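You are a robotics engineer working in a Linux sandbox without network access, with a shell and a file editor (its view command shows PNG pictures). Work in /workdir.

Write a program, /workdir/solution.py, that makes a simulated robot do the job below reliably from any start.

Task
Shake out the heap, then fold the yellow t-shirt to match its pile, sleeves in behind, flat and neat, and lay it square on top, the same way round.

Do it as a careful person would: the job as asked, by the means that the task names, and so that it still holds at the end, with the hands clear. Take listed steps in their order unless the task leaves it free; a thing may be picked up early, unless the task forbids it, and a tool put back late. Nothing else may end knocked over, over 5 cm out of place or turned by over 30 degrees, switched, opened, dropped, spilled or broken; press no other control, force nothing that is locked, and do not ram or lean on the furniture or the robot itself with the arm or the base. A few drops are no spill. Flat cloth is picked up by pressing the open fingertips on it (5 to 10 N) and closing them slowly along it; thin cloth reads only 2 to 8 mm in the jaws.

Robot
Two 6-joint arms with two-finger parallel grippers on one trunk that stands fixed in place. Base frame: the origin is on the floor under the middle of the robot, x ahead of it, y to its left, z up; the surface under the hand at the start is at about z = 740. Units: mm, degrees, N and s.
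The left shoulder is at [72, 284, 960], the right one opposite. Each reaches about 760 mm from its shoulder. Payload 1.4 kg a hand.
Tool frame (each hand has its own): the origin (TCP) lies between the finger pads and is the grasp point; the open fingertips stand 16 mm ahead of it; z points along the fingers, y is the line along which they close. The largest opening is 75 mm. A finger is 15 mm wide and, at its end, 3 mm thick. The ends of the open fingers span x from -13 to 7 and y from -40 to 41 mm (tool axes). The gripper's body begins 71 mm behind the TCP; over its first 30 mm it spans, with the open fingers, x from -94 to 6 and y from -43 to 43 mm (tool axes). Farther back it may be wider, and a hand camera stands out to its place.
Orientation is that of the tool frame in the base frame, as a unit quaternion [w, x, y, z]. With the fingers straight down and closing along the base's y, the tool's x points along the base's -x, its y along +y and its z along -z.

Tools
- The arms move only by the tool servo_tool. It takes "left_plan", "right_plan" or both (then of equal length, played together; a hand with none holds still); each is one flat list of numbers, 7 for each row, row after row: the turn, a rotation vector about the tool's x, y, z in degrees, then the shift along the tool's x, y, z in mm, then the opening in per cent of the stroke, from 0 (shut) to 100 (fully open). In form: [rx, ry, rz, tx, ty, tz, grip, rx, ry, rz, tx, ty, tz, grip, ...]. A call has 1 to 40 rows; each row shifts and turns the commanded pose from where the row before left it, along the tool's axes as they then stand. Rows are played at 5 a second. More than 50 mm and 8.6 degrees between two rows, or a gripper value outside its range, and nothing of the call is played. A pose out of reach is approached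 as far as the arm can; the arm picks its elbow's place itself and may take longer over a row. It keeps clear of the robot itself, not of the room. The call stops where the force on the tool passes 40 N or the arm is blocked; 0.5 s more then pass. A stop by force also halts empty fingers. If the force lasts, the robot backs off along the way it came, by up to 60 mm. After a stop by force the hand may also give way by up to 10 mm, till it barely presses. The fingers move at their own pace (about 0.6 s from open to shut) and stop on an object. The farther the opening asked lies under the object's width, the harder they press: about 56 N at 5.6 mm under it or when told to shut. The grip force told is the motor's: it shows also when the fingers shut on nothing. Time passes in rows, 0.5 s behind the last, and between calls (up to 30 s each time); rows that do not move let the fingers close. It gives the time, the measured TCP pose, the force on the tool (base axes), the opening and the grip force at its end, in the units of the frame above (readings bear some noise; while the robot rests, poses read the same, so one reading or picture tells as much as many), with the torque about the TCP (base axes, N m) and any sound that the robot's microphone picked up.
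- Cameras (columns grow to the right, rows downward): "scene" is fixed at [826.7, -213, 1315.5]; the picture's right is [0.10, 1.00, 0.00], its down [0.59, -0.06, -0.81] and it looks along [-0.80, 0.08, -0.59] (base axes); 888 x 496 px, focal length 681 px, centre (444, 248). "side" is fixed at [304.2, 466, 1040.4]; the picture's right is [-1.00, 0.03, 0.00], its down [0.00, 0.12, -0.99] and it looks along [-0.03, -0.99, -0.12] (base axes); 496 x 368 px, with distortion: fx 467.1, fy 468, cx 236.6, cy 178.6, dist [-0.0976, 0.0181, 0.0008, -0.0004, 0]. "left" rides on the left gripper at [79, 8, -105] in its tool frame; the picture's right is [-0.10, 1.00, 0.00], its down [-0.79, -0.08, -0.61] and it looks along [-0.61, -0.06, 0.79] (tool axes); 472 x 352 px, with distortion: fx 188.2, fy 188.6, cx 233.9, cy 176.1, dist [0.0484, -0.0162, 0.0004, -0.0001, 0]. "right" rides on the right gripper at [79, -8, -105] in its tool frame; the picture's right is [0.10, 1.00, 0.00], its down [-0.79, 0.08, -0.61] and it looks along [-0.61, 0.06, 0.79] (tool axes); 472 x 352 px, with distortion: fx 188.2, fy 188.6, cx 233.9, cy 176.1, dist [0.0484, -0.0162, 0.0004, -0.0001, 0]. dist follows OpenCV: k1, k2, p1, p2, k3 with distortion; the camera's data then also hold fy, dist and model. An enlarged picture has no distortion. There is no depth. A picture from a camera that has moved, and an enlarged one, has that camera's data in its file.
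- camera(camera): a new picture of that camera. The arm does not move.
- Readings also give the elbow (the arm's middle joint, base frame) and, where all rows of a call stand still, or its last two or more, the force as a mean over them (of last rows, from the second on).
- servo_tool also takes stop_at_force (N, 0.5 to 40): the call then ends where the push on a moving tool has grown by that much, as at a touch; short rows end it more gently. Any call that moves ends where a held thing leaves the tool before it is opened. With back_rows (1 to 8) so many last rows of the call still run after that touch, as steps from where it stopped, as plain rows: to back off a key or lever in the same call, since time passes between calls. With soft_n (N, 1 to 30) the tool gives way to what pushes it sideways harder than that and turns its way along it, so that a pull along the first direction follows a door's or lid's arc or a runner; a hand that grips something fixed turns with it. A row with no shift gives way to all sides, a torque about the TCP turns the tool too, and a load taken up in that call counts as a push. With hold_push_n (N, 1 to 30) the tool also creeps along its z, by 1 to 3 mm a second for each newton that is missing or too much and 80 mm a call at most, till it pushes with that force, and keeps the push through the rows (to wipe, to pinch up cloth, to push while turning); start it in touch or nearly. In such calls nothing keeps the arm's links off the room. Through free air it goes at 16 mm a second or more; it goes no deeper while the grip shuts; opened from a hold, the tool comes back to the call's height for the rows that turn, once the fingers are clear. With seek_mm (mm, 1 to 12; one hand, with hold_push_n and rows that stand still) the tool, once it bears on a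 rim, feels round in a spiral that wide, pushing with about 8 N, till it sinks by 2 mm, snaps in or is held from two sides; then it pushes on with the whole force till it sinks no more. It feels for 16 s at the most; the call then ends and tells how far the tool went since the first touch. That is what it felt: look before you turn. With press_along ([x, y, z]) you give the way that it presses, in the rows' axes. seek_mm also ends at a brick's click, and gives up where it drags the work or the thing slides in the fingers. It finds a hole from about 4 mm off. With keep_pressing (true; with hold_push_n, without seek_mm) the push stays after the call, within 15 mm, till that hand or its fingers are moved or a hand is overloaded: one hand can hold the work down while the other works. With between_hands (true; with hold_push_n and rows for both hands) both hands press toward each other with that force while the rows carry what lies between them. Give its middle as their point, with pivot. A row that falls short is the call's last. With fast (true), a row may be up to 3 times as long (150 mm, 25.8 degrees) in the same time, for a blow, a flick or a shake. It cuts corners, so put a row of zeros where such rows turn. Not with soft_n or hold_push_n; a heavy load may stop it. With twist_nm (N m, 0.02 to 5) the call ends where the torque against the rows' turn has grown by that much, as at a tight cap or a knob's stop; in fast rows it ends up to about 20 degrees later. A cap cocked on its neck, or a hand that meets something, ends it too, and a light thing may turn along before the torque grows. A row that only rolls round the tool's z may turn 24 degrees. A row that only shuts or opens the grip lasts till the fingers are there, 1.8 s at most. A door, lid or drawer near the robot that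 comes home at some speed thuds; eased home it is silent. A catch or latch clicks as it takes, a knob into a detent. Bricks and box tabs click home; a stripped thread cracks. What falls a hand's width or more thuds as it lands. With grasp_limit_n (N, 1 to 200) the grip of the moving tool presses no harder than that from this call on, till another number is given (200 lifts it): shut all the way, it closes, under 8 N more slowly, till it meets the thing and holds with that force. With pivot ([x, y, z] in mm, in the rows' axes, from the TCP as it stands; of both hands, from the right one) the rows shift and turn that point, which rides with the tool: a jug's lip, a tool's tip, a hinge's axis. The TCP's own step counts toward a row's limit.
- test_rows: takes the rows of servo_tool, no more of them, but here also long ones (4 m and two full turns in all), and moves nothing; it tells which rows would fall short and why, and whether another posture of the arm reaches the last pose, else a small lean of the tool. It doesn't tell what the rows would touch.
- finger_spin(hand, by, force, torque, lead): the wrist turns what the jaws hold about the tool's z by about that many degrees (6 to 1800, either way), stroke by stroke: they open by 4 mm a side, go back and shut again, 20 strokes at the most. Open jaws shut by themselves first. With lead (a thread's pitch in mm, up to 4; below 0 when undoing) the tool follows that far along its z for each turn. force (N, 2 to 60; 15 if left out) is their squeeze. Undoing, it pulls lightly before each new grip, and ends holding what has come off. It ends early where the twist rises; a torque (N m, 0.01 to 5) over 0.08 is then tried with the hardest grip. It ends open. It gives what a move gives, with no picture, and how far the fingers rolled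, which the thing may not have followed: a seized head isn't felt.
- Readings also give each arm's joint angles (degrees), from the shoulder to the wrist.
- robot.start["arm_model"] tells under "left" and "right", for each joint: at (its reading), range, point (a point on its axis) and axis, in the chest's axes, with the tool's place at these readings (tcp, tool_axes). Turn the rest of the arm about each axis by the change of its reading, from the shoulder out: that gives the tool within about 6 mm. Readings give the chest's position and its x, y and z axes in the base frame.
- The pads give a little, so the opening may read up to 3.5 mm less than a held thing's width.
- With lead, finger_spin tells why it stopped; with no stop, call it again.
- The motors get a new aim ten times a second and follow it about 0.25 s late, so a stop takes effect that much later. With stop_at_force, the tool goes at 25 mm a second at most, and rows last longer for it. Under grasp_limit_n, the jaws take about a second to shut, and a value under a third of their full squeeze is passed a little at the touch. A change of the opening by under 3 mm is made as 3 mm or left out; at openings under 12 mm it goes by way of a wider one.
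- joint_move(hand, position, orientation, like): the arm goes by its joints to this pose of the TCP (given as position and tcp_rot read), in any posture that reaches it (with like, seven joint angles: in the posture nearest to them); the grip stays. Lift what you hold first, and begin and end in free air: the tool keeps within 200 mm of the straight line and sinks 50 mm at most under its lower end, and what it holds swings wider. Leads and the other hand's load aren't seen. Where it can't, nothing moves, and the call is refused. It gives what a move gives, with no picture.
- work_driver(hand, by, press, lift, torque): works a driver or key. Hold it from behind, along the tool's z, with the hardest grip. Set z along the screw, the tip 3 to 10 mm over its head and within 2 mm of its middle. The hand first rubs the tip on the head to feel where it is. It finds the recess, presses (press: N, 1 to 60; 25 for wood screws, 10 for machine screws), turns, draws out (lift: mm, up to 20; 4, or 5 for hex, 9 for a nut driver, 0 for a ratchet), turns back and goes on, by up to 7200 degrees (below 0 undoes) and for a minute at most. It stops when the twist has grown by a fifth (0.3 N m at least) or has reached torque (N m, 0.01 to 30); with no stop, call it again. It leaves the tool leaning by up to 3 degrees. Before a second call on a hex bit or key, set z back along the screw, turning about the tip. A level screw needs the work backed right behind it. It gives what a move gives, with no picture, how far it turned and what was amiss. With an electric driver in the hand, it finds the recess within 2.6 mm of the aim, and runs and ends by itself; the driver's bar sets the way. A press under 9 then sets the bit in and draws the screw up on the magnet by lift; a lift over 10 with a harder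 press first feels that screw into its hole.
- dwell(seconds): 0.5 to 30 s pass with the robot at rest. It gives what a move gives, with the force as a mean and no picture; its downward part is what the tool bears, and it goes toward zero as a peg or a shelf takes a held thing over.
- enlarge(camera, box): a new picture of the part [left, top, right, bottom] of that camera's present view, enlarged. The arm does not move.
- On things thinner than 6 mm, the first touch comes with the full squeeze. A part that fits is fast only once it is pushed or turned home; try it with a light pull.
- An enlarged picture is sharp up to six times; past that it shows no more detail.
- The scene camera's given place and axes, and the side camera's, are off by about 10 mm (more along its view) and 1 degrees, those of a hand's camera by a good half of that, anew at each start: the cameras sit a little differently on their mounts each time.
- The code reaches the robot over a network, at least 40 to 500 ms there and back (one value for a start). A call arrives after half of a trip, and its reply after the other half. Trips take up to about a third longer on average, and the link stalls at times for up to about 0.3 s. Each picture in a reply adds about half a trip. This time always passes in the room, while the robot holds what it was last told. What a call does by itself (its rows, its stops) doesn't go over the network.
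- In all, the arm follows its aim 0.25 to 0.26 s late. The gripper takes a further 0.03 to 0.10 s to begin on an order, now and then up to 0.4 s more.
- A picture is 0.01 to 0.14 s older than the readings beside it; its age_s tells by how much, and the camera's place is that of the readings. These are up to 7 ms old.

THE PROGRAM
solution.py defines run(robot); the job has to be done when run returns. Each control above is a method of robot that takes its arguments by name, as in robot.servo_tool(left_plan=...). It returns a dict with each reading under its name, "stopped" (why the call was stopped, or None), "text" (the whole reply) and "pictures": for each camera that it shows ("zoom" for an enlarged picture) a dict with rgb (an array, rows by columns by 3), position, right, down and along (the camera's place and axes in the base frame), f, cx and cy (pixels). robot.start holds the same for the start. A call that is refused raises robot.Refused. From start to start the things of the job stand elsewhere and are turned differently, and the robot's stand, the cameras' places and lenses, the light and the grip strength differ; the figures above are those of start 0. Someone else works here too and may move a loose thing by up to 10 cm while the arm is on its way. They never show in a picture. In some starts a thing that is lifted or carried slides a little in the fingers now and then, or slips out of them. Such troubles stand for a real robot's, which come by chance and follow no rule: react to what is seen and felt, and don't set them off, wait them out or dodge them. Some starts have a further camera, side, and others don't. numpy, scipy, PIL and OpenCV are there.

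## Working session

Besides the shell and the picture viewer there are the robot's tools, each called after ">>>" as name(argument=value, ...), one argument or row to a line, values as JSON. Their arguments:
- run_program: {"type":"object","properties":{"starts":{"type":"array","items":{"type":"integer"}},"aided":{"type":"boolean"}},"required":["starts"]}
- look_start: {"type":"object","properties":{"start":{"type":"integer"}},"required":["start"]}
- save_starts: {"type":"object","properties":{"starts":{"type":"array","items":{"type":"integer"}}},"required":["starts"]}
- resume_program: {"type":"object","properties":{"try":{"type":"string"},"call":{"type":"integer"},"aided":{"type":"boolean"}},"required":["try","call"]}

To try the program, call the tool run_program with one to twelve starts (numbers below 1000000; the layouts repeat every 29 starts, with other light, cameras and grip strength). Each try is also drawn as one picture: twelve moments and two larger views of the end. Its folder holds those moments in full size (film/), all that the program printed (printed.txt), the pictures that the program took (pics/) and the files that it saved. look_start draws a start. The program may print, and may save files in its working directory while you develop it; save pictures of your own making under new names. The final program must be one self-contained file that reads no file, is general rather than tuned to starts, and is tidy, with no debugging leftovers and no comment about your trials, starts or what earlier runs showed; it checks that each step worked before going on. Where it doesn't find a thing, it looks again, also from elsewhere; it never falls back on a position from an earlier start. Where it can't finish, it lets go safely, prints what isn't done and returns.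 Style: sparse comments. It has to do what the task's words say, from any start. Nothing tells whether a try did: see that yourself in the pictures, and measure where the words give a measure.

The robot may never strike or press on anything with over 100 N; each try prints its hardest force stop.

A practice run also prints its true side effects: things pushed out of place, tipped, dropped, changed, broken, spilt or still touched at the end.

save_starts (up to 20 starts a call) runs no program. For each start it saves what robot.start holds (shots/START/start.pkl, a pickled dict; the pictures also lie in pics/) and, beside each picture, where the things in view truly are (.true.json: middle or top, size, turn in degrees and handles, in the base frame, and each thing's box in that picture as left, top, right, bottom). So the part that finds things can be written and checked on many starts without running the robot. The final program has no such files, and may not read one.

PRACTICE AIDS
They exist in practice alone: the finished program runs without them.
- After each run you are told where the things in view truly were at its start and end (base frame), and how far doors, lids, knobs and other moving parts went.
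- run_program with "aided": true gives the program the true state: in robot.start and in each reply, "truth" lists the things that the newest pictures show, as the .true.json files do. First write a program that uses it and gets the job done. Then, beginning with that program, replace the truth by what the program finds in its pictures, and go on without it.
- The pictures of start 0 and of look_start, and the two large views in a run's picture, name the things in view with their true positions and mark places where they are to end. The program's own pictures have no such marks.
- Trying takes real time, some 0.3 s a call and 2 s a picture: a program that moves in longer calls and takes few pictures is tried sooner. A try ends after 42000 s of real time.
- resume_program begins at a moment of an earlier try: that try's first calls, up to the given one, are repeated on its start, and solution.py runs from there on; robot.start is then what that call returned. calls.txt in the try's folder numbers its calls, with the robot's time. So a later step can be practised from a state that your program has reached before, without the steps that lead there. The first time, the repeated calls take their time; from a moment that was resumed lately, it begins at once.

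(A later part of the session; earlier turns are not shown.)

```bash
cd /workdir/dev; cat p_job.py; cat e63.py
```

```text
# ---------------------------------------------------------------- pushing a stack

GYRATION = 77.0


def as_complex(xy):
    return xy[0] + 1j * xy[1]


def as_point(z):
    return np.stack([np.real(z), np.imag(z)], -1)


def pushed(middle, collar, size, side, lever, travel):
    """A stack pushed on one side, lever mm left of its middle: its middle and collar, and the finger's place and way (all complex)."""
    turn = -travel * lever / GYRATION ** 2
    facing = collar * 1j ** side
    middle = middle + travel * np.sinc(turn / 2 / np.pi) * facing * np.exp(1j * (turn / 2 - lever / 370))
    facing = facing * np.exp(1j * turn)
    return middle, collar * np.exp(1j * turn), middle + facing * (1j * lever - 8 - size[1 - side % 2] / 2), facing


def best_push(pile, goal, mm, degrees, margin):
    """The first of at most two pushes that bring the pile nearest to goal, or None if it is near enough."""
    pushes = np.array(list(itertools.product(range(4), range(-54, 55, 9), range(30, 230, 15)))).T

    def miss(middle, collar):
        return (abs(middle - as_complex(goal.middle)) / mm) ** 2 + (np.angle(collar / as_complex(goal.collar), deg=True) / degrees) ** 2

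    def outcomes(*place):
        cost = 0.7 + (pushes[2] / 250) ** 2
        for share in (0, 0.5, 1):
            middle, collar, finger, facing = pushed(*place, pile.size, *pushes[:2], share * pushes[2])
            out = finger - as_complex(BASE["right"])
            askew = abs(np.angle(facing / out, deg=True)) > np.interp(abs(out), [560, 700], [100, 45])
            cost = cost + 1e4 * (askew | (abs(out) > 718) | (share * sample(margin, as_point(middle)) < share * 58))
        return middle, collar, cost

    now = as_complex(pile.middle), as_complex(pile.collar)
    middle, collar, cost = outcomes(*now)
    allowed = np.nonzero(cost < 1e4)[0]
    *later, more = outcomes(middle[allowed, None], collar[allowed, None])
    totals = cost[allowed] + np.minimum(miss(middle, collar)[allowed], (more + miss(*later)).min(1))
    return pushes[:, allowed[totals.argmin()]] if len(allowed) and totals.min() < miss(*now) else None


# ---------------------------------------------------------------- the job

WIDTH = 170.0


class Job(Hands):
    home = None

    def spot(self, along, inset):
        return self.along * along + self.into * (self.edge + inset)

    def learn_bench(self):
        views = self.calibrate()
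        self.note("views", "cal", views)
        top, raised = TopView(views), TopView(views, 30)
        surface = pieces(grown(grown(top.surely_table, -4), 4))[0]
        self.front = front_edge(surface)
        self.into, self.along, self.edge = self.front[:2], left_of(self.front[:2]), self.front[2]
        self.margin = -distances(inside(cv2.convexHull(outline(surface).astype(np.float32))[:, 0]))
        found = [m for m in pieces(raised.cloth, 9000) if (raised.yellow & m).sum() > 0.7 * m.sum()]
        if len(found) < 2:
            raise Failed("the heap and the pile were not both found")
        pile = max(found, key=lambda m: Box(m, self.into).fill + (raised.blue & m).sum() * 1e-3)
        heap = next(m for m in found if m is not pile)
        self.middle = GRID[heap].mean(0)
        clutter = ~top.table & (top.quality > 0.2) & (GRID @ self.into > self.edge + 50) & (GRID @ self.along < self.middle @ self.along)
        self.clutter = grown(grown(clutter & ~grown(heap, 45), -6), 6)
        self.home = self.pile = self.find(GRID[pile].mean(0), self.level)

    def find(self, xy, height, collar=None):
        """Measures a folded stack near xy, looking again from elsewhere if it is not well in view."""
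        for aside in (0, 0, 90, -180):
            xy = xy + aside * self.along
            try:
                views = self.inspect(xy)
                self.note("views", "find", views)
                box = measure(views, xy, height, collar)
            except Failed:
                continue
            self.note("box", box)
            if np.linalg.norm(box.middle - xy) < 50 and min(box.size) > 135:
                return box
            xy = box.middle
        raise Failed("the folded shirts are not to be seen")

    def map_shirt(self):
        top = TopView(self.views, 4)
        found = pieces(top.cloth & ~grown(self.clutter, 10) & ~grown(self.pile.mask, 14), 9000)
        if found:
            self.mask = min(found, key=lambda m: np.linalg.norm(GRID[m] - self.middle, axis=1).min())
            self.middle, self.print_up = GRID[self.mask].mean(0), (top.red & self.mask).sum() > 40
            self.cloth = GRID[self.mask & (GRID @ self.into > self.edge + 6)]
        return bool(found)

    def look_at_shirt(self, xy=None):
        self.middle = self.middle if xy is None else xy
        for xy in (self.middle, self.spot(60, 150), self.spot(250, 200)):
            self.views = self.survey(xy)
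            self.note("views", "shirt", self.views)
            if self.map_shirt():
                if self.mask.sum() * CELL ** 2 > 55000:
                    align(self.views, self.mask)
                    self.map_shirt()
                return self.note("checkpoint")
        raise Failed("the shirt is not to be seen")

    def release(self):
        """Puts down what the hands hold and clears them."""
        held = [h for h in BASE if self.grip[h] < 5 and self.holding(h)]
        if any(self.target(h)[0][2] > TABLE + 170 for h in held):
            self.take_line()
            rows = [self.line(self.spot(along, 180), height, self.into) for along, height in ((210, 330), (70, 100))]
            with suppress(Failed):
                self.go(speed=40, **self.both(rows))
        self.go(**{h: [(None, None, 60, 2)] for h in BASE})
        for clear in (lambda: self.rise(*BASE), self.clear_left, lambda: self.park("right"), self.clear_left):
            with suppress(Failed):
                clear()

    def attempt(self, step, *arguments):
        """Runs a step, and tells whether it went through; after a failure the hands are clear."""
        try:
            step(*arguments)
            return True
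        except Failed as failure:
            self.note("FAILED", failure)
            self.release()
            return False

    # -- the pile

    def draw_pile(self, goal, within):
        for _ in range(3):
            if np.linalg.norm(self.pile.middle - goal) < within:
                return
            self.attempt(self.draw, self.pile.middle, goal)
            self.pile = self.find(goal, self.level)

    def push_pile(self, goal, mm, degrees, height):
        for _ in range(5):
            push = best_push(self.pile, goal, mm, degrees, self.margin)
            if push is None:
                return
            place = as_complex(self.pile.middle), as_complex(self.pile.collar)
            middle, collar, finger, facing = (as_point(z) for z in pushed(*place, self.home.size, *push[:2], np.linspace(0, push[2], 8)))
            self.note("push", push, uv(middle[-1]), 45 - heading(collar[-1]))
            self.attempt(self.shunt, list(zip(finger, facing)))
            self.pile = self.find(middle[-1], height)

    def make_room(self):
        """Pushes the pile along the table, as far as it can be fetched from, if it stands where the shirt has to lie."""
        for shift in np.arange(350 - (GRID[self.pile.mask] @ self.along).min(), 35, -10):
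            goal = self.pile.middle + shift * self.along
            if np.linalg.norm(goal - BASE["right"][:2]) < 730 and sample(self.margin, goal[None])[0] > 72:
                return self.push_pile(self.pile.moved(goal, 0), 26, 40, self.level)

    # -- shaking out

    def first_free(self, inset, width, room):
        """How far along the table a line across it keeps that much room to the other things."""
        for along in range(-140, 100, 10):
            if not sample(self.clutter, np.linspace(self.spot(along - room, inset), self.spot(along - room, inset + width), 40)).any():
                return along
        raise Failed("there is no room for the shirt")

    def lane(self, along, inset, angle, length):
        """The way of the held edge as the shirt is drawn out: between the pile and the other things, and within reach."""
        limit, across = (GRID[self.pile.mask] @ self.along).min() + 15, toward(heading(self.into) - angle)
        first = max(self.first_free(inset - 150, 380, 55 + 2.5 * angle), min(along, int(limit - length - 25)))
        for along, nearer in itertools.product(range(first, 120, 15), (0, 15, 30, 60)):
            end, back = self.spot(along, inset - nearer), left_of(across)
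            run = np.clip(limit - along, length + 25, length + 65)
            steps = (run, length + 50), (run - 12, length - 50), (length * 0.6, length * 0.42), (50, 28), (0, 6), (-10, 60)
            rows = [self.line(end + back * short, height, across) for short, height in steps]
            if all(lean_for("left", *row["left"][:2], self.front) is not None for row in rows[:-1]) and self.possible(**self.both(rows)):
                self.note("lane", uv(end), run, self.apart)
                return rows[:-1], end
        raise Failed("there is no room to lay the shirt out")

    def shake_and_lay(self, along, inset, angle, step):
        """Lifts what both hands hold, stretches and shakes it, and draws it out over the table, away from the pile."""
        across, length = toward(heading(self.into) - angle), HEM[1]
        self.take_line()
        now = {h: self.target(h)[0] for h in BASE}
        over = self.spot(230, min(inset + 20, 600 - self.edge))
        shift = np.r_[(over - (now["left"] + now["right"])[:2] / 2) * 0.3, 140]
        path = lambda *points: self.both([self.line(xy, height, across) for xy, height in points])
        self.go(speed=55, **self.both([{h: (now[h] + shift, None, None) for h in BASE}, self.line(over, length + 40, across)]))
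        self.stretch(over, length + 40, across, step)
        self.note("hung", *BASE)
        if not self.holding(*BASE):
            raise Failed("the shirt slipped out of the fingers")
        self.go(speed=140, turn=20, **path(*[(over, length + lift) for lift in (120, 25, 120, 25, 50)]))
        length = np.interp(self.apart, [300, 400], [length, length - 70])
        rows, end = self.lane(along, inset, angle, length)
        self.go(speed=25, **self.both(rows[:1]))
        self.go(speed=42, **self.both(rows[1:]))
        self.note("laid", *BASE)
        self.middle = end + left_of(across) * length / 2
        return across

    def take_ends(self, way, depth=23):
        left, right = extreme(self.cloth, -way, depth), extreme(self.cloth, way, depth)
        self.pinch(left=Grip(left, toward(radial("left", left) + 90), 0, 25), right=Grip(right, way, 0, 45, -40))

    def change_hands(self):
        """Swings the right hand's end of the laid shirt round the left hand's; then each hand takes what the other held."""
        pivot = self.spot(-30, 50)
        radius = min(self.apart - 25, (GRID[self.pile.mask] @ self.along).min() - 25)
        arc = [at(pivot + radius * toward(heading(self.along) - angle), height) for angle, height in ((72, 60), (50, 110), (28, 90), (12, 40), (4, 8))]
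        path = [(p, (10, 0, self.target("right")[1][2]), None) for p in arc]
        self.go(speed=30, left=[(at(pivot, 8), None, None)], right=path[:1])
        self.let_go(left=-0.5 * self.into)
        self.clear_left()
        self.go(speed=35, right=path[1:])
        self.let_go(right=-0.5 * self.into)
        self.look_at_shirt(self.spot(140, 150))
        self.take_ends(-self.along, 34)

    def open_heap(self, way, turn):
        """Shakes the shirt out by its two ends along way; with turn, once more with the ends in the other hands."""
        self.take_ends(way)
        lane = -70, np.clip(530 - self.edge, 125, 180), 3, 50
        self.shake_and_lay(*lane)
        if turn:
            self.change_hands()
            self.shake_and_lay(*lane)
        self.let_go(left=np.zeros(2), right=-0.4 * self.along)
        self.clear_left()

    def print_faces(self, way):
        red = np.vstack([v.on_plane(np.argwhere((classes(v)[..., 2] > 0.5) & v.clear)[:, ::-1], 25) for v in self.views]) - self.middle
        red = red[np.linalg.norm(red, axis=1) < 120]
        return len(red) > 15 and np.median(red @ way) > 0

    def lay_by_end(self, down):
        """Takes the two corners at the end that down points to and lays the shirt again."""
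        far = left_of(down) * np.sign(left_of(down) @ self.into)
        end = self.cloth[self.cloth @ down > (self.cloth @ down).max() - 130]
        near = from_rim(self.mask, from_rim(self.mask, extreme(end, down - far, 60), -far, 35), down, 18)
        self.pinch(left=Grip(near, down), right=Grip(extreme(end, down + far, 26), down + far, 11, 60, -20 * np.sign(down @ self.along)))
        across = self.shake_and_lay(-95, 190, 14, 20)
        self.let_go(left=-0.8 * unit(left_of(across) + 0.6 * across), right=-0.8 * left_of(across))
        self.clear_left()

    def lay_again(self, shape, tries):
        try:
            if self.mask.sum() < 0.38 * shape.area().sum():
                self.open_heap(unit(self.into - (1, 0, 3)[tries % 3] * self.along), not self.print_faces(-self.along))
            else:
                self.lay_by_end(shape.down if shape.misfit(POINTS[:, 1] > 230) < 9 else self.along)
        except OutOfReach:
            way = 70 * unit(self.spot(150, 100) - self.middle)
            self.slide(self.middle, self.middle + way, heading(way) + 90, 0)

    def flatten(self):
        """Lays the shirt out until it lies flat on its face."""
        for tries in range(6):
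            self.look_at_shirt()
            shape = fit_shirt(self.mask, heading(self.along))
            sleeves = min(self.half_width(shape, sign, 60, 170) for sign in (1, -1))
            self.note("fit", shape.misfit(PART != "sleeve"), sleeves, shape.misfit(POINTS[:, 1] > 230), self.mask.sum() / shape.area().sum(), self.print_up, uv(shape.neck), uv(shape.down * 100))
            if shape.misfit(PART != "sleeve") < 7 and sleeves > 165 and self.mask.sum() > 0.88 * shape.area().sum():
                if self.print_up == (shape.down @ self.along < 0):
                    raise Failed("wrong way round")
                if not self.print_up:
                    return shape
            self.attempt(self.lay_again, shape, tries)
        raise Failed("the shirt could not be laid out flat")

    # -- folding

    def half_width(self, shape, sign, top, bottom):
        """How far the cloth reaches out on one side, between two levels below the neck."""
        across, down = (shape.local(GRID[self.mask]) * [sign, 1]).T
        return np.percentile([across[abs(down - level) < 5].max(initial=0) for level in range(top, bottom, 10)], 70)

    def fold_edge(self, shape, sign, xy, normal, line, arch, rise):
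        """Takes the edge at xy and turns it over a line that far from the shirt's middle."""
        self.note("edge", uv(xy), shape.local(xy), line)
        self.pinch(right=Grip(xy, normal, 11, 35))
        across, down = shape.local(self.position("right")[:2] - self.shift["right"]) * [sign, 1]
        self.note("held at", across, down)
        self.turn_over(sign * shape.across, shape.place((sign * (2 * line - across), down - rise)) + self.shift["right"], arch)

    def drag(self, shape, way, turn, lead):
        """Slides the shirt by a point ahead of its middle and so far to one side that it also turns; gives its new place."""
        self.note("drag", uv(way), turn)
        before, length = self.middle, np.linalg.norm(way)
        per_mm = np.degrees(length / (135 ** 2 + lead ** 2))
        lever = np.clip(turn / per_mm, -90, 90) * abs(unit(way) @ shape.across)
        start = before + unit(way) * lead - left_of(unit(way)) * lever
        spin = rot(UP, lever * per_mm)[:2, :2]
        self.attempt(self.slide, start, before + way + spin @ (start - before), heading(shape.down), lever * per_mm)
        self.look_at_shirt(before + way)
        return Shape(self.middle + spin @ (shape.neck - before), spin @ shape.down)

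    def bring_to_front(self, shape, side):
        """Draws the shirt to the table's front edge, where both hands reach it; side is the one that still lies open."""
        limit = (GRID[self.pile.mask] @ self.along).min()
        least = self.first_free(20, 200, 30) + HEM[1] / 2
        goal = self.spot(np.clip(limit - 225, least, max(least + 45, 115)), 115)
        for _ in range(2):
            way = goal - shape.place((0, HEM[1] / 2))
            if np.linalg.norm(way) > 30:
                shape = refit(self.drag(shape, way, wrap(heading(-self.along) - heading(shape.down)), 70), self.mask, [side])
        return shape

    def fold_side(self, shape, sign, line, first):
        """Turns one side in: first the corner of the hem, then the sleeve, which takes the rest along."""
        corners = 0
        for _ in range(6):
            outward, local = sign * shape.across, shape.local(GRID[self.mask]) * [sign, 1]
            sleeve, skirt = (local[:, 0] > 135) & (local[:, 1] < 215), (local[:, 0] > 112) & (local[:, 1] > 320)
            overhang = self.edge + 14 - (GRID[self.mask][sleeve | skirt] @ self.into).min(initial=1e4)
            self.note("side", sign, sleeve.sum(), skirt.sum(), overhang, [self.half_width(shape, sign, a, a + 60) for a in (50, 140, 230, 320)], uv(shape.neck), uv(shape.down * 100))
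            if overhang > 0:
                shape = refit(self.drag(shape, (overhang + 18) * self.into, 0, 80), self.mask, [sign, -sign] if first else [sign])
                continue
            if skirt.sum() >= 40 and corners < 3:
                corner = extreme(GRID[self.mask][local[:, 1] > 280], outward + 0.8 * shape.down, 28)
                self.attempt(self.fold_edge, shape, sign, corner, unit(outward + 0.25 * shape.down), 84 - 7 * corners, 1.0, 18)
                corners += 1
            elif sleeve.sum() >= 60:
                normal = unit(outward - 0.17 * shape.down)
                self.attempt(self.fold_edge, shape, sign, extreme(GRID[self.mask][sleeve], normal, 28), normal, line, 0.8, 8)
            else:
                return shape
            self.look_at_shirt()
            shape = refit(shape, self.mask, [-sign]) if first else shape
        raise Failed("a side of the shirt would not stay folded")

    def fold_in_half(self, strip, neck):
        """Turns the collar end of the strip over onto its hem end."""
        down = -strip.collar
        self.pinch(right=Grip(from_rim(self.mask, neck + 60 * down, -down, 14), -down, 11, 15))
        first = self.position("right")[:2]
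        levels = self.cloth @ down
        top, hem = np.percentile(levels, [0.2, 99])
        aside = np.diff([np.percentile(self.cloth[abs(levels - level) < 40] @ strip.across, [2, 98]).mean() for level in (top + 80, hem - 70)])
        way = down * (top + hem + 18 - 2 * (first - self.shift["right"]) @ down) + strip.across * aside
        self.note("half", hem - top, aside, uv(way))
        self.turn_over(-down, first + way, 0.74, 20)

    def fold(self):
        shape = self.flatten()
        far = np.sign(shape.across @ self.into)
        shape = self.bring_to_front(self.fold_side(shape, -far, WIDTH / 2, True), far)
        shape = self.fold_side(shape, far, np.clip(WIDTH - self.half_width(shape, -far, 60, 200), 76, 94), False)
        self.note("box", Box(self.mask, -shape.down))
        return self.halve(shape)

    def halve(self, shape):
        for _ in range(3):
            strip = Box(self.mask, -shape.down)
            self.attempt(self.fold_in_half, strip, refit(shape, self.mask, []).neck)
            self.look_at_shirt(strip.middle - 90 * strip.collar)
            if Box(self.mask, strip.collar).size[1] < HEM[1] - 60:
                return self.find(self.middle, 22, -strip.collar)
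        raise Failed("the shirt could not be folded in half")

    # -- stacking

    def draw_onto(self, pack, pile):
        """Takes the folded shirt by the ends of its fold and draws it up over the pile's collar edge, low so that it stays shut."""
        self.mask, self.cloth = pack.mask, GRID[pack.mask]
        pack = pack.moved(pack.place(0, max(0, 192 - pack.size[1]) / 2), 0)
        near = pack.across * np.sign(pack.across @ -self.into)
        out = {"left": near, "right": -near}
        self.pinch(**{h: Grip(extreme(self.cloth, out[h] - pack.collar, 30) - 4 * out[h], 0.15 * out[h] - pack.collar, 10, 20) for h in BASE})
        local = {h: np.array([pack.across, pack.collar]) @ (self.position(h)[:2] - self.shift[h] + 5 * out[h] - pack.middle) for h in BASE}
        self.note("held at", local["left"], local["right"])
        rows, travel = [], np.linalg.norm(pile.middle - pack.middle)
        for short, height in ((travel - 12, 10), (215, 50), (160, 66), (110, 80), (60, 90), (25, 66), (5, 32), (-4, 14)):
            box = pack.between(pile, min(1.0, (travel - short) / (travel - 100)))
            box.middle = box.middle + (short - (box.middle - pile.middle) @ pile.collar) * pile.collar
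            rows.append(self.pair({h: at(box.place(*local[h]) + self.shift[h], self.level + height) for h in BASE}, pack.turn_to(box)))
        self.go(speed=24, **self.both(rows))
        self.note("laid", *BASE)
        self.note("snap")
        self.let_go(**{h: unit(0.4 * out[h] - pile.collar) for h in BASE})
        self.clear_left()

    def stack(self, pack):
        """Both hands are needed to move the folded shirt, so the pile is brought to where both reach."""
        self.pile = self.find(self.pile.middle, self.level)
        beside = pack.middle - 240 * pack.collar
        beside += self.into * max(0, self.edge + 100 - beside @ self.into)
        self.draw_pile(self.spot(beside @ self.along + 45, 105), 45)
        self.push_pile(pack.moved(beside + 100 * (self.along + self.into), 0), 130, 12, self.level)
        self.draw_pile(beside, 28)
        self.note("checkpoint")
        self.draw_onto(self.find(pack.middle, 22, pack.collar), self.pile)
        self.pile = self.find(self.pile.middle, self.level + 14)
        self.note("checkpoint")
        self.push_pile(self.home, 22, 14, self.level + 14)


def run(robot):
    g, _ = begin(robot)
    try:
        g.learn_bench()
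        g.make_room()
        g.stack(g.fold())
    except Failed as failure:
        say("GAVE UP", failure)
        g.release()
    say("END", g.robot.t, "home", uv(g.home.middle), "pile", uv(g.pile.middle), g.home.turn_to(g.pile))
```

```bash
cd /workdir/dev; cat dv.py; cat all.sh; cat mk.py
```

```text
# ================================================================ dev only
import pickle, time, base64, zlib, os
np.set_printoptions(precision=0, suppress=True, linewidth=200)
LATER = 0
LOG = open("log.txt", "w", buffering=1)
T0 = time.time()


def say(*a):
    print(*a, file=LOG)


def tab(u, v, z):
    return np.array([(u + v) / 2 ** .5, (u - v) / 2 ** .5, z])


def uv(p):
    p = np.array(p, float)
    return np.r_[(p[0] + p[1]) / 2 ** .5, (p[0] - p[1]) / 2 ** .5, p[2:]]


STAND = {s: (0, 0) for s in range(29)}
for ss, d in [((6, 16, 26, 27), (0, 50)), ((1, 8, 28), (50, 0)), ((2, 10), (-50, 50)), ((5,), (-50, 100)), ((19, 21), (-100, 50))]:
    for s in ss:
        STAND[s] = d


class Proxy:
    def __init__(self, robot, count=0):
        self.r, self.n, self.start, self.Refused = robot, count, robot.start, robot.Refused
        self.t = robot.start["time"]
        self.truth = {}
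        self.piles = None
        self.both = []
        self.take(robot.start)

    def take(self, r):
        piles = [t for t in r.get("truth", []) if "folded" in t["name"]]
        if piles:
            self.piles = max(piles, key=lambda t: t["centre"][2])
            self.both = piles
        for t in r.get("truth", []):
            self.truth[t["name"]] = t

    @property
    def shirt(self):
        return self.truth.get("yellow t-shirt")

    def __getattr__(self, name):
        f = getattr(self.r, name)

        def call(**kw):
            t0 = time.time()
            r = f(**kw)
            self.n += 1
            self.take(r)
            if "time" in r:
                self.t = r["time"]
            for l in r.get("text", "").split("\n"):
                if "out of reach" in l or "leant" in l:
                    say("   !! call", self.n, l[:170])
            if r.get("stopped"):
                say("   !! call", self.n, name, "stopped:", r["stopped"])
            return r
        return call


def show(g, tag, *hands):
    for h in hands or ["right"]:
        say("%-8s #%d t=%.1f %s" % (tag, g.robot.n, g.robot.t, h[0]), "uv", uv(g.position(h)), "err", uv(g.reading(h)[0] - g.command[h][0]),
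            "F", uv(g.force(h)), "open", g.opening(h), "st", g.target(h)[1])


def show_truth(g, tag):
    t = g.robot.shirt
    if t:
        say("==", tag, "#%d" % g.robot.n, "t=%.0f" % g.robot.t, "top", t.get("top_z"), "open", t.get("lies_open"))


def dump(g, tag, views, **more):
    pickle.dump(dict(views=[v.__dict__ for v in views], truth=g.robot.truth, pile=g.robot.piles, cal={h: c.__dict__ for h, c in g.cal.items()}, **more),
                open("v%03d_%s.pkl" % (g.robot.n, tag), "wb"))


def packed(v):
    return ("@" + type(v).__name__, v.__dict__) if isinstance(v, (Box, Shape)) else v


def unpacked(v):
    if isinstance(v, tuple) and v and isinstance(v[0], str) and v[0].startswith("@"):
        o = object.__new__(globals()[v[0][1:]])
        o.__dict__.update(v[1])
        return o
    return v


def checkpoint(g, **more):
    state = {k: packed(v) for k, v in g.__dict__.items() if k not in ("robot", "last", "cal", "views")}
    data = dict(n=g.robot.n, start=g.robot.number, rig=state, cal={h: c.__dict__ for h, c in g.cal.items()}, truth=g.robot.truth, piles=g.robot.piles,
                last={k: v for k, v in g.last.items() if k not in ("pictures", "arm_model")}, more={k: packed(v) for k, v in more.items()})
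    data = pickle.dumps(data)
    if not FAKE:
        open("c%03d.pkl" % g.robot.n, "wb").write(zlib.compress(data))


def begin(robot):
    if RESUME is None:
        p = Proxy(robot)
        p.number = which(robot)
        return Job(p), {}
    c = pickle.loads(zlib.decompress(base64.b64decode(RESUME)))
    p = Proxy(robot, c["n"])
    p.number = c["start"]
    p.truth = {**c["truth"], **p.truth}
    p.piles = p.piles or c["piles"]
    p.start = c["last"]
    g = Job(p)
    g.__dict__.update({k: unpacked(v) for k, v in c["rig"].items()})
    for h in g.cal:
        g.cal[h].__dict__.update(c["cal"][h])
    return g, {k: unpacked(v) for k, v in c["more"].items()}


def which(robot):
    table = {0: [270.4, -22.9, 985.1, 264.1, -293.0, 982.9], 1: [272.0, -12.9, 985.1, 293.8, -356.4, 983.1], 2: [269.3, -33.0, 985.1, 318.3, -431.6, 983.5], 3: [302.5, 302.1, 981.9, 263.9, -291.6, 982.4], 4: [271.3, -16.7, 985.3, 262.5, -293.9, 982.7], 5: [305.7, 297.9, 982.8, 280.9, -393.2, 983.1], 6: [269.6, -38.9, 985.6, 261.9, -296.2, 983.0], 7: [272.3, -7.2, 985.1, 242.2, -308.6, 1024.0], 8: [271.4, 11.7, 984.9, 280.1, -277.0, 1032.7], 9: [271.4, 1.0, 985.1, 264.3, -290.9, 982.4], 10: [270.7, -20.7, 985.3, 301.9, -360.0, 983.1], 11: [302.8, 299.7, 982.5, 289.8, -335.6, 983.4], 12: [270.1, -32.7, 985.9, 332.1, -344.9, 984.2], 13: [305.6, 301.1, 982.8, 261.7, -361.6, 982.5], 14: [271.6, -1.0, 984.9, 238.6, -362.8, 982.5], 15: [269.9, -14.0, 984.9, 268.6, -288.4, 1009.7], 16: [271.8, -19.9, 985.8, 253.1, -300.3, 1007.7], 17: [271.5, -20.0, 985.6, 266.0, -383.9, 982.8], 18: [272.0, -2.7, 985.1, 249.2, -304.0, 982.5], 19: [274.4, -46.9, 985.1, 323.9, -392.4, 983.3], 20: [271.8, -31.2, 985.5, 328.2, -380.2, 983.2], 21: [305.8, 297.9, 983.9, 331.4, -370.6, 983.3], 22: [271.6, -0.5, 984.9, 245.4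, -373.8, 982.6], 23: [269.1, -39.0, 985.7, 280.1, -357.4, 982.8], 24: [272.4, -19.5, 985.5, 270.3, -323.3, 982.4], 25: [305.5, 300.0, 982.4, 279.1, -435.8, 982.9], 26: [270.7, -21.7, 986.0, 247.5, -304.4, 982.6], 27: [270.0, -33.1, 985.9, 244.1, -372.9, 1005.3], 28: [273.0, -19.0, 985.2, 301.4, -407.8, 983.2]}
    key = np.array(robot.start["left_position"] + robot.start["right_position"])
    return min(table, key=lambda s: np.linalg.norm(key - table[s]))


FAKE = os.getcwd().startswith("/tmp/fake")


def T(u, v):
    return tab(u, v, 0)[:2]


def H(du, dv):
    return heading(T(du, dv))


def note(g, tag, *what):
    if tag == "views":
        if not FAKE:
            dump(g, what[0], what[1])
        t = g.robot.shirt or {}
        say("==", what[0], "#%d t=%.0f real %.0f" % (g.robot.n, g.robot.t, time.time() - T0), "top", t.get("top_z"), "open", t.get("lies_open"),
            *[(*uv(t["centre"][:2]).round().astype(int).tolist(), round((-45 - t["yaw"]) % 360)) for t in g.robot.both if what[0] == "find"])
    elif tag == "snap":
        if not FAKE:
            g.robot.camera(camera="scene")
    elif tag == "checkpoint":
        checkpoint(g)
    elif tag == "box":
        b = what[0]
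        say("    box", uv(b.middle), "theta %.0f" % ((45 - heading(b.collar)) % 360), b.size, "fill %.2f" % b.fill)
    elif what and all(isinstance(w, str) and w in BASE for w in what):
        show(g, tag, *what)
    else:
        say("   ", tag, *[np.round(w, 2) if isinstance(w, (float, np.floating)) else np.array(w) if isinstance(w, list) else w for w in what])


Hands.note = note
#!/bin/bash
cd /workdir/dev; for s in ${@:-$(seq 0 28)}; do echo $s; done | xargs -P2 -I{} sh -c 'python3 fake.py {} 2>&1 | tail -2 | cut -c1-230'
import sys,base64
# mk.py experiment.py [checkpoint.pkl]
parts=[open('/workdir/dev/'+f).read() for f in ('p_geo.py','p_rig.py','p_see.py','p_hands.py','p_job.py','dv.py')]
res='RESUME = None\n' if len(sys.argv)<3 or sys.argv[2]=='-' else 'RESUME = "%s"\n'%base64.b64encode(open(sys.argv[2],'rb').read()).decode()
extra=''.join(a+'\n' for a in sys.argv[3:])
open('/workdir/solution.py','w').write(''.join(parts)+'\n'+res+extra+open('/workdir/dev/'+sys.argv[1]).read())
compile(open('/workdir/solution.py').read(),'s','exec')
```

>>> run_program(
  starts=[0],
  aided=true,
)

```text
start 0: the program ran to its end; ended at 24 s after 11 calls; force stops 0; side effects: none; picture: runs/057_start0/film.png
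truly, at the start (base frame, mm): yellow t-shirt middle [401.0, -243.0, 773.0], its own corners (two of the hem, then the upper outer ends) [[326.0, -189.0, 750.0], [365.0, -263.0, 741.0], [410.0, -346.0, 745.0], [432.0, -153.0, 741.0]], the middle of its top edge [488.0, -274.0, 745.0], 21% lying open; steel pot middle [198.0, -467.0, 768.0], turned 135.0 degrees; brass sieve middle [136.0, -508.0, 764.0], turned 135.0 degrees; splash ring middle [98.0, -567.0, 747.0], turned 135.0 degrees; washer lid middle [19.0, -589.0, 750.0], turned 135.0 degrees; wooden caddy middle [251.0, -675.0, 756.0], turned -135.0 degrees
truly, at the end (base frame, mm): yellow t-shirt middle [401.0, -243.0, 773.0], its own corners (two of the hem, then the upper outer ends) [[326.0, -189.0, 750.0], [365.0, -263.0, 741.0], [410.0, -346.0, 745.0], [432.0, -153.0, 741.0]], the middle of its top edge [488.0, -274.0, 745.0], 21% lying open; folded yellow t-shirt middle [786.0, -120.0, 770.0], turned -136.0 degrees; folded yellow t-shirt middle [785.0, -112.0, 750.0], turned -138.0 degrees; door middle [475.0, 546.0, 999.0], turned to 0.0 degrees (shut 0.0, open 100.0)
truly, parts that move: door turns from 0 (shut) to 100 (open) degrees: 0 at the start, 0 to 0 on the way, 0 at the end
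```

```bash
cd /workdir; cat runs/057_start0/log.txt; cat runs/057_start0/calls.txt | cut -c1-200
```

```text
before   #2 t=3.4 r uv [ 53. 501. 951.] err [3. 1. 1.] F [2. 1. 0.] open 75.0 st [ 6. -0.  0.]
before   #3 t=4.9 r uv [ 51. 499. 952.] err [ 1. -2.  2.] F [-1. -1. -1.] open 75.0 st [ 0. -0.  0.]
   !! call 4 right hand out of reach, approached as far as the arm can: row 11 (row 11: the arm would meet the robot's body; short by 17.0 mm and 2.0 degrees)
   !! call 6 right hand out of reach, approached as far as the arm can: row 1 (row 1: the arm would meet the robot's body; short by 33.0 mm and 5.0 degrees)
failed a pose was out of reach
_force: [0.5, 0.6, 0.0]
right_ft_torque: [0.01, -0.03, 0.01]
right_opening: 75.0
right_grasp_force: 0.1
right_joint angles: [-3.6, -8.9, 0.0, 137.0, 52.3, 90.1, -0.2]
right_elbow: [38.9, -299.0, 1221.0]
chest position: [0.0, 0.1, 959.9]
chest axes: [[1.0, 0.0, 0.0], [0.0, 1.0, 0.0], [0.0, 0.0, 1.0]]
settled  #7 t=10.3 r uv [-60. 379. 861.] err [ 0.  0. -0.] F [ 1. -0.  0.] open 75.0 st [-0. -0. -0.]
after    #9 t=13.1 r uv [ 51. 501. 950.] err [ 1.  1. -0.] F [1. 2. 0.] open 75.0 st [ 6. -0.  0.]
after    #10 t=14.6 r uv [ 48. 502. 952.] err [-3.  2.  2.] F [-0. -1. -0.] open 75.0 st [ 0. -0.  0.]
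guarded 9.6 #11 t=24.2 r uv [247. 599. 903.] err [-3. -1.  3.] F [-1. -1.  0.] open 75.0 st [40. -0. -0.]
1 1.7 s servo_tool
2 3.4 s servo_tool
3 4.9 s servo_tool
4 7.8 s servo_tool
5 8.7 s joint_move
6 9.5 s servo_tool
7 10.3 s joint_move
8 11.2 s servo_tool
9 13.1 s servo_tool
10 14.6 s servo_tool
11 24.2 s servo_tool
```

```bash
cd /workdir/dev; python3 mk.py e63.py
```

```text
(no output)
```

>>> run_program(
  starts=[0,6,7,9,10,21,19,1,2,3,5,8],
  aided=true,
)

```text
start 0: the program ran to its end; ended at 443 s after 303 calls; force stops 0; side effects: none; picture: runs/058_start0/film.png
truly, at the start (base frame, mm): yellow t-shirt middle [401.0, -243.0, 773.0], its own corners (two of the hem, then the upper outer ends) [[326.0, -189.0, 750.0], [365.0, -263.0, 741.0], [410.0, -346.0, 745.0], [432.0, -153.0, 741.0]], the middle of its top edge [488.0, -274.0, 745.0], 21% lying open; steel pot middle [198.0, -467.0, 768.0], turned 135.0 degrees; brass sieve middle [136.0, -508.0, 764.0], turned 135.0 degrees; splash ring middle [98.0, -567.0, 747.0], turned 135.0 degrees; washer lid middle [19.0, -589.0, 750.0], turned 135.0 degrees; wooden caddy middle [251.0, -675.0, 756.0], turned -135.0 degrees
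truly, at the end (base frame, mm): yellow t-shirt middle [792.0, -98.0, 792.0], its own corners (two of the hem, then the upper outer ends) [[872.0, -156.0, 790.0], [798.0, -193.0, 791.0], [801.0, -87.0, 794.0], [771.0, -65.0, 785.0]], the middle of its top edge [844.0, -168.0, 787.0], 33% lying open; folded yellow t-shirt middle [806.0, -106.0, 770.0], turned -149.0 degrees; folded yellow t-shirt middle [784.0, -102.0, 750.0], turned -155.0 degrees; door middle [475.0, 546.0, 999.0], turned to 0.0 degrees (shut 0.0, open 100.0); door lever middle [679.0, 342.0, 1021.0], turned to -0.0 degrees (shut 0.0, open 40.0)
truly, parts that move: door turns from 0 (shut) to 100 (open) degrees: 0 at the start, 0 to 0 on the way, 0 at the end; door lever turns from 0 (shut) to 40 (open) degrees: -0 at the start, -0 to -0 on the way, -0 at the end

start 6: the program ran to its end; ended at 568 s after 343 calls; force stops 0; side effects: none; picture: runs/058_start6/film.png
truly, at the start (base frame, mm): yellow t-shirt middle [436.0, -279.0, 773.0], its own corners (two of the hem, then the upper outer ends) [[361.0, -224.0, 750.0], [400.0, -298.0, 741.0], [445.0, -381.0, 745.0], [468.0, -188.0, 741.0]], the middle of its top edge [524.0, -309.0, 745.0], 21% lying open; steel pot middle [233.0, -502.0, 768.0], turned 135.0 degrees; brass sieve middle [171.0, -543.0, 764.0], turned 135.0 degrees; splash ring middle [133.0, -602.0, 747.0], turned 135.0 degrees
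truly, at the end (base frame, mm): yellow t-shirt middle [750.0, -144.0, 793.0], its own corners (two of the hem, then the upper outer ends) [[860.0, -203.0, 787.0], [791.0, -228.0, 790.0], [753.0, -116.0, 796.0], [719.0, -100.0, 786.0]], the middle of its top edge [804.0, -218.0, 790.0], 32% lying open; steel pot middle [233.0, -502.0, 768.0], turned 135.0 degrees; brass sieve middle [171.0, -543.0, 764.0], turned 135.0 degrees; door middle [511.0, 511.0, 999.0], turned to 0.0 degrees (shut 0.0, open 100.0); splash ring middle [133.0, -602.0, 747.0], turned 135.0 degrees; door lever middle [715.0, 306.0, 1021.0], turned to -0.0 degrees (shut 0.0, open 40.0); wooden caddy middle [286.0, -711.0, 756.0], turned -135.0 degrees; washer lid middle [54.0, -624.0, 750.0], turned 135.0 degrees
truly, parts that move: door turns from 0 (shut) to 100 (open) degrees: 0 at the start, 0 to 0 on the way, 0 at the end; door lever turns from 0 (shut) to 40 (open) degrees: -0 at the start, -0 to -0 on the way, -0 at the end

start 7: the program ran to its end; ended at 181 s after 155 calls; force stops 0; side effects: none; picture: runs/058_start7/film.png
truly, at the start (base frame, mm): yellow t-shirt middle [401.0, -243.0, 773.0], its own corners (two of the hem, then the upper outer ends) [[326.0, -189.0, 750.0], [365.0, -263.0, 741.0], [410.0, -346.0, 745.0], [432.0, -153.0, 741.0]], the middle of its top edge [488.0, -274.0, 745.0], 21% lying open; steel pot middle [198.0, -467.0, 768.0], turned 135.0 degrees; brass sieve middle [136.0, -508.0, 764.0], turned 135.0 degrees; splash ring middle [98.0, -567.0, 747.0], turned 135.0 degrees; washer lid middle [19.0, -589.0, 750.0], turned 135.0 degrees
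truly, at the end (base frame, mm): yellow t-shirt middle [438.0, -380.0, 744.0], its own corners (two of the hem, then the upper outer ends) [[462.0, -174.0, 742.0], [661.0, -343.0, 743.0], [535.0, -573.0, 743.0], [220.0, -291.0, 751.0]], the middle of its top edge [336.0, -497.0, 745.0], 92% lying open; steel pot middle [198.0, -467.0, 768.0], turned 135.0 degrees; brass sieve middle [136.0, -508.0, 764.0], turned 135.0 degrees; splash ring middle [98.0, -567.0, 747.0], turned 135.0 degrees; door middle [475.0, 546.0, 999.0], turned to 0.0 degrees (shut 0.0, open 100.0); door lever middle [679.0, 342.0, 1021.0], turned to -0.0 degrees (shut 0.0, open 40.0); wooden caddy middle [251.0, -675.0, 756.0], turned -135.0 degrees; washer lid middle [19.0, -589.0, 750.0], turned 135.0 degrees
truly, parts that move: door turns from 0 (shut) to 100 (open) degrees: 0 at the start, 0 to 0 on the way, 0 at the end; door lever turns from 0 (shut) to 40 (open) degrees: -0 at the start, -0 to -0 on the way, -0 at the end

start 9: the program ran to its end; ended at 573 s after 364 calls; force stops 1, the hardest at 40 N; side effects: tee pile was pushed out of place; picture: runs/058_start9/film.png
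truly, at the start (base frame, mm): yellow t-shirt middle [401.0, -243.0, 773.0], its own corners (two of the hem, then the upper outer ends) [[326.0, -189.0, 750.0], [365.0, -263.0, 741.0], [410.0, -346.0, 745.0], [432.0, -153.0, 741.0]], the middle of its top edge [488.0, -274.0, 745.0], 21% lying open; steel pot middle [198.0, -467.0, 768.0], turned 135.0 degrees; brass sieve middle [136.0, -508.0, 764.0], turned 135.0 degrees; splash ring middle [98.0, -567.0, 747.0], turned 135.0 degrees; washer lid middle [19.0, -589.0, 750.0], turned 135.0 degrees
truly, at the end (base frame, mm): yellow t-shirt middle [758.0, -103.0, 793.0], its own corners (two of the hem, then the upper outer ends) [[823.0, -169.0, 783.0], [788.0, -181.0, 795.0], [757.0, -103.0, 785.0], [730.0, -67.0, 783.0]], the middle of its top edge [808.0, -174.0, 788.0], 29% lying open; folded yellow t-shirt middle [667.0, -147.0, 750.0], turned -143.0 degrees; folded yellow t-shirt middle [782.0, -112.0, 766.0], turned -158.0 degrees; door middle [475.0, 546.0, 999.0], turned to 0.0 degrees (shut 0.0, open 100.0); door lever middle [679.0, 342.0, 1021.0], turned to -0.0 degrees (shut 0.0, open 40.0)
truly, parts that move: door turns from 0 (shut) to 100 (open) degrees: 0 at the start, 0 to 0 on the way, 0 at the end; door lever turns from 0 (shut) to 40 (open) degrees: -0 at the start, -0 to -0 on the way, -0 at the end

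start 10: the program ran to its end; ended at 440 s after 292 calls; force stops 0; side effects: none; picture: runs/058_start10/film.png
truly, at the start (base frame, mm): yellow t-shirt middle [401.0, -314.0, 773.0], its own corners (two of the hem, then the upper outer ends) [[326.0, -260.0, 750.0], [365.0, -333.0, 741.0], [410.0, -416.0, 745.0], [432.0, -223.0, 741.0]], the middle of its top edge [488.0, -345.0, 745.0], 21% lying open; steel pot middle [198.0, -537.0, 768.0], turned 135.0 degrees
truly, at the end (base frame, mm): yellow t-shirt middle [675.0, -144.0, 795.0], its own corners (two of the hem, then the upper outer ends) [[772.0, -160.0, 794.0], [723.0, -196.0, 794.0], [693.0, -145.0, 791.0], [630.0, -112.0, 795.0]], the middle of its top edge [752.0, -196.0, 790.0], 27% lying open; folded yellow t-shirt middle [675.0, -136.0, 770.0], turned -128.0 degrees; folded yellow t-shirt middle [683.0, -138.0, 750.0], turned -128.0 degrees; door middle [475.0, 475.0, 999.0], turned to 0.0 degrees (shut 0.0, open 100.0); door lever middle [679.0, 271.0, 1021.0], turned to -0.0 degrees (shut 0.0, open 40.0)
truly, parts that move: door turns from 0 (shut) to 100 (open) degrees: 0 at the start, 0 to 0 on the way, 0 at the end; door lever turns from 0 (shut) to 40 (open) degrees: -0 at the start, -0 to -0 on the way, -0 at the end

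start 21: the program ran to its end; ended at 416 s after 304 calls; force stops 0; side effects: none; picture: runs/058_start21/film.png
truly, at the start (base frame, mm): yellow t-shirt middle [365.0, -349.0, 773.0], its own corners (two of the hem, then the upper outer ends) [[290.0, -295.0, 750.0], [330.0, -369.0, 741.0], [375.0, -452.0, 745.0], [397.0, -259.0, 741.0]], the middle of its top edge [453.0, -380.0, 745.0], 21% lying open; door middle [440.0, 440.0, 999.0], turned to 0.0 degrees (shut 0.0, open 100.0); steel pot middle [163.0, -573.0, 768.0], turned 135.0 degrees; door lever middle [644.0, 236.0, 1021.0], turned to -0.0 degrees (shut 0.0, open 40.0); brass sieve middle [100.0, -614.0, 764.0], turned 135.0 degrees
truly, at the end (base frame, mm): yellow t-shirt middle [689.0, -226.0, 792.0], its own corners (two of the hem, then the upper outer ends) [[787.0, -277.0, 789.0], [712.0, -294.0, 794.0], [701.0, -193.0, 786.0], [681.0, -167.0, 786.0]], the middle of its top edge [724.0, -317.0, 791.0], 31% lying open; door middle [440.0, 440.0, 999.0], turned to 0.0 degrees (shut 0.0, open 100.0); folded yellow t-shirt middle [684.0, -240.0, 770.0], turned -153.0 degrees; folded yellow t-shirt middle [681.0, -222.0, 750.0], turned -156.0 degrees; door lever middle [644.0, 236.0, 1021.0], turned to -0.0 degrees (shut 0.0, open 40.0)
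truly, parts that move: door turns from 0 (shut) to 100 (open) degrees: 0 at the start, 0 to 0 on the way, 0 at the end; door lever turns from 0 (shut) to 40 (open) degrees: -0 at the start, -0 to -0 on the way, -0 at the end

start 19: the program ran to its end; ended at 197 s after 151 calls; force stops 0; side effects: tee on the floor; picture: runs/058_start19/film.png
truly, at the start (base frame, mm): yellow t-shirt middle [365.0, -349.0, 773.0], its own corners (two of the hem, then the upper outer ends) [[290.0, -295.0, 750.0], [330.0, -369.0, 741.0], [375.0, -452.0, 745.0], [397.0, -259.0, 741.0]], the middle of its top edge [453.0, -380.0, 745.0], 21% lying open; steel pot middle [163.0, -573.0, 768.0], turned 135.0 degrees; brass sieve middle [100.0, -614.0, 764.0], turned 135.0 degrees
truly, at the end (base frame, mm): yellow t-shirt middle [365.0, -169.0, 16.0], its own corners (two of the hem, then the upper outer ends) [[556.0, -119.0, 6.0], [415.0, -250.0, 16.0], [229.0, -213.0, 16.0], [469.0, -147.0, 1.0]], the middle of its top edge [344.0, -147.0, 46.0], 34% lying open; door middle [440.0, 440.0, 999.0], turned to 0.0 degrees (shut 0.0, open 100.0); door lever middle [644.0, 236.0, 1021.0], turned to -0.0 degrees (shut 0.0, open 40.0); steel pot middle [163.0, -573.0, 768.0], turned 135.0 degrees; brass sieve middle [100.0, -614.0, 764.0], turned 135.0 degrees; splash ring middle [62.0, -673.0, 747.0], turned 135.0 degrees
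truly, parts that move: door turns from 0 (shut) to 100 (open) degrees: 0 at the start, 0 to 0 on the way, 0 at the end; door lever turns from 0 (shut) to 40 (open) degrees: -0 at the start, -0 to -0 on the way, -0 at the end

start 1: the program ran to its end; ended at 521 s after 320 calls; force stops 0; side effects: none; picture: runs/058_start1/film.png
truly, at the start (base frame, mm): yellow t-shirt middle [434.0, -209.0, 773.0], its own corners (two of the hem, then the upper outer ends) [[509.0, -264.0, 750.0], [469.0, -190.0, 741.0], [424.0, -107.0, 745.0], [402.0, -300.0, 741.0]], the middle of its top edge [346.0, -178.0, 745.0], 21% lying open; steel pot middle [233.0, -431.0, 768.0], turned 135.0 degrees; brass sieve middle [171.0, -472.0, 764.0], turned 135.0 degrees; splash ring middle [133.0, -532.0, 747.0], turned 135.0 degrees; wooden caddy middle [286.0, -640.0, 756.0], turned -135.0 degrees; washer lid middle [54.0, -554.0, 750.0], turned 135.0 degrees
truly, at the end (base frame, mm): yellow t-shirt middle [772.0, -88.0, 794.0], its own corners (two of the hem, then the upper outer ends) [[855.0, -136.0, 797.0], [803.0, -170.0, 786.0], [789.0, -64.0, 793.0], [747.0, -43.0, 788.0]], the middle of its top edge [832.0, -150.0, 789.0], 30% lying open; folded yellow t-shirt middle [780.0, -99.0, 770.0], turned -140.0 degrees; folded yellow t-shirt middle [776.0, -94.0, 750.0], turned -139.0 degrees; door middle [511.0, 581.0, 999.0], turned to 0.0 degrees (shut 0.0, open 100.0); door lever middle [715.0, 377.0, 1021.0], turned to -0.0 degrees (shut 0.0, open 40.0)
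truly, parts that move: door turns from 0 (shut) to 100 (open) degrees: 0 at the start, 0 to 0 on the way, 0 at the end; door lever turns from 0 (shut) to 40 (open) degrees: -0 at the start, -0 to -0 on the way, -0 at the end

start 2: the program ran to its end; ended at 434 s after 285 calls; force stops 0; side effects: none; picture: runs/058_start2/film.png
truly, at the start (base frame, mm): yellow t-shirt middle [398.0, -315.0, 773.0], its own corners (two of the hem, then the upper outer ends) [[473.0, -370.0, 750.0], [434.0, -296.0, 741.0], [389.0, -213.0, 745.0], [367.0, -406.0, 741.0]], the middle of its top edge [311.0, -285.0, 745.0], 21% lying open; steel pot middle [198.0, -537.0, 768.0], turned 135.0 degrees; brass sieve middle [136.0, -578.0, 764.0], turned 135.0 degrees; splash ring middle [98.0, -638.0, 747.0], turned 135.0 degrees; wooden caddy middle [251.0, -746.0, 756.0], turned -135.0 degrees; washer lid middle [19.0, -660.0, 750.0], turned 135.0 degrees
truly, at the end (base frame, mm): yellow t-shirt middle [683.0, -170.0, 797.0], its own corners (two of the hem, then the upper outer ends) [[757.0, -210.0, 786.0], [731.0, -250.0, 792.0], [677.0, -158.0, 803.0], [676.0, -140.0, 792.0]], the middle of its top edge [736.0, -235.0, 790.0], 26% lying open; folded yellow t-shirt middle [693.0, -171.0, 770.0], turned -139.0 degrees; folded yellow t-shirt middle [689.0, -164.0, 750.0], turned -139.0 degrees; door middle [475.0, 475.0, 999.0], turned to 0.0 degrees (shut 0.0, open 100.0); door lever middle [679.0, 271.0, 1021.0], turned to -0.0 degrees (shut 0.0, open 40.0)
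truly, parts that move: door turns from 0 (shut) to 100 (open) degrees: 0 at the start, 0 to 0 on the way, 0 at the end; door lever turns from 0 (shut) to 40 (open) degrees: -0 at the start, -0 to -0 on the way, -0 at the end

start 3: the program ran to its end; ended at 396 s after 274 calls; force stops 0; side effects: none; picture: runs/058_start3/film.png
truly, at the start (base frame, mm): yellow t-shirt middle [398.0, -245.0, 773.0], its own corners (two of the hem, then the upper outer ends) [[473.0, -299.0, 750.0], [434.0, -225.0, 741.0], [389.0, -142.0, 745.0], [367.0, -335.0, 741.0]], the middle of its top edge [311.0, -214.0, 745.0], 21% lying open; steel pot middle [198.0, -467.0, 768.0], turned 135.0 degrees; door middle [475.0, 546.0, 999.0], turned to 0.0 degrees (shut 0.0, open 100.0); brass sieve middle [136.0, -508.0, 764.0], turned 135.0 degrees; door lever middle [679.0, 342.0, 1021.0], turned to -0.0 degrees (shut 0.0, open 40.0); splash ring middle [98.0, -567.0, 747.0], turned 135.0 degrees; washer lid middle [19.0, -589.0, 750.0], turned 135.0 degrees; wooden caddy middle [251.0, -675.0, 756.0], turned -135.0 degrees
truly, at the end (base frame, mm): yellow t-shirt middle [732.0, -25.0, 797.0], its own corners (two of the hem, then the upper outer ends) [[818.0, -33.0, 786.0], [792.0, -69.0, 786.0], [729.0, -16.0, 785.0], [678.0, -13.0, 791.0]], the middle of its top edge [788.0, -40.0, 801.0], 27% lying open; folded yellow t-shirt middle [729.0, -51.0, 750.0], turned -122.0 degrees; folded yellow t-shirt middle [751.0, -30.0, 770.0], turned -108.0 degrees; door middle [475.0, 546.0, 999.0], turned to 0.0 degrees (shut 0.0, open 100.0); door lever middle [679.0, 342.0, 1021.0], turned to -0.0 degrees (shut 0.0, open 40.0)
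truly, parts that move: door turns from 0 (shut) to 100 (open) degrees: 0 at the start, 0 to 0 on the way, 0 at the end; door lever turns from 0 (shut) to 40 (open) degrees: -0 at the start, -0 to -0 on the way, -0 at the end

start 5: the program ran to its end; ended at 201 s after 141 calls; force stops 0; side effects: none; picture: runs/058_start5/film.png
truly, at the start (base frame, mm): yellow t-shirt middle [434.0, -351.0, 773.0], its own corners (two of the hem, then the upper outer ends) [[509.0, -405.0, 750.0], [469.0, -331.0, 741.0], [424.0, -248.0, 745.0], [402.0, -441.0, 741.0]], the middle of its top edge [346.0, -320.0, 745.0], 21% lying open; door middle [511.0, 440.0, 999.0], turned to 0.0 degrees (shut 0.0, open 100.0); steel pot middle [233.0, -573.0, 768.0], turned 135.0 degrees; brass sieve middle [171.0, -614.0, 764.0], turned 135.0 degrees; splash ring middle [133.0, -673.0, 747.0], turned 135.0 degrees; door lever middle [715.0, 236.0, 1021.0], turned to -0.0 degrees (shut 0.0, open 40.0); washer lid middle [54.0, -695.0, 750.0], turned 135.0 degrees
truly, at the end (base frame, mm): yellow t-shirt middle [524.0, -297.0, 753.0], its own corners (two of the hem, then the upper outer ends) [[633.0, -404.0, 746.0], [626.0, -207.0, 742.0], [522.0, -307.0, 742.0], [452.0, -469.0, 741.0]], the middle of its top edge [581.0, -315.0, 742.0], 39% lying open; door middle [511.0, 440.0, 999.0], turned to 0.0 degrees (shut 0.0, open 100.0); steel pot middle [233.0, -573.0, 768.0], turned 135.0 degrees; brass sieve middle [171.0, -614.0, 764.0], turned 135.0 degrees; door lever middle [715.0, 236.0, 1021.0], turned to -0.0 degrees (shut 0.0, open 40.0); splash ring middle [133.0, -673.0, 747.0], turned 135.0 degrees
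truly, parts that move: door turns from 0 (shut) to 100 (open) degrees: 0 at the start, 0 to 0 on the way, 0 at the end; door lever turns from 0 (shut) to 40 (open) degrees: -0 at the start, -0 to -0 on the way, -0 at the end

start 8: the program ran to its end; ended at 512 s after 330 calls; force stops 0; side effects: none; picture: runs/058_start8/film.png
truly, at the start (base frame, mm): yellow t-shirt middle [434.0, -209.0, 773.0], its own corners (two of the hem, then the upper outer ends) [[509.0, -264.0, 750.0], [469.0, -190.0, 741.0], [424.0, -107.0, 745.0], [402.0, -300.0, 741.0]], the middle of its top edge [346.0, -178.0, 745.0], 21% lying open; steel pot middle [233.0, -431.0, 768.0], turned 135.0 degrees; brass sieve middle [171.0, -472.0, 764.0], turned 135.0 degrees; splash ring middle [133.0, -532.0, 747.0], turned 135.0 degrees
truly, at the end (base frame, mm): yellow t-shirt middle [715.0, 6.0, 792.0], its own corners (two of the hem, then the upper outer ends) [[848.0, -1.0, 777.0], [768.0, -70.0, 791.0], [746.0, 44.0, 790.0], [675.0, 18.0, 786.0]], the middle of its top edge [771.0, -52.0, 798.0], 32% lying open; steel pot middle [228.0, -433.0, 768.0], turned 131.0 degrees; brass sieve middle [171.0, -472.0, 764.0], turned 135.0 degrees; splash ring middle [133.0, -532.0, 747.0], turned 135.0 degrees; wooden caddy middle [286.0, -640.0, 756.0], turned -135.0 degrees; washer lid middle [54.0, -554.0, 750.0], turned 135.0 degrees; door middle [511.0, 581.0, 999.0], turned to 0.0 degrees (shut 0.0, open 100.0)
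truly, parts that move: door turns from 0 (shut) to 100 (open) degrees: 0 at the start, 0 to 0 on the way, 0 at the end; door lever turns from 0 (shut) to 40 (open) degrees: -0 at the start, -0 to -0 on the way, -0 at the end
```

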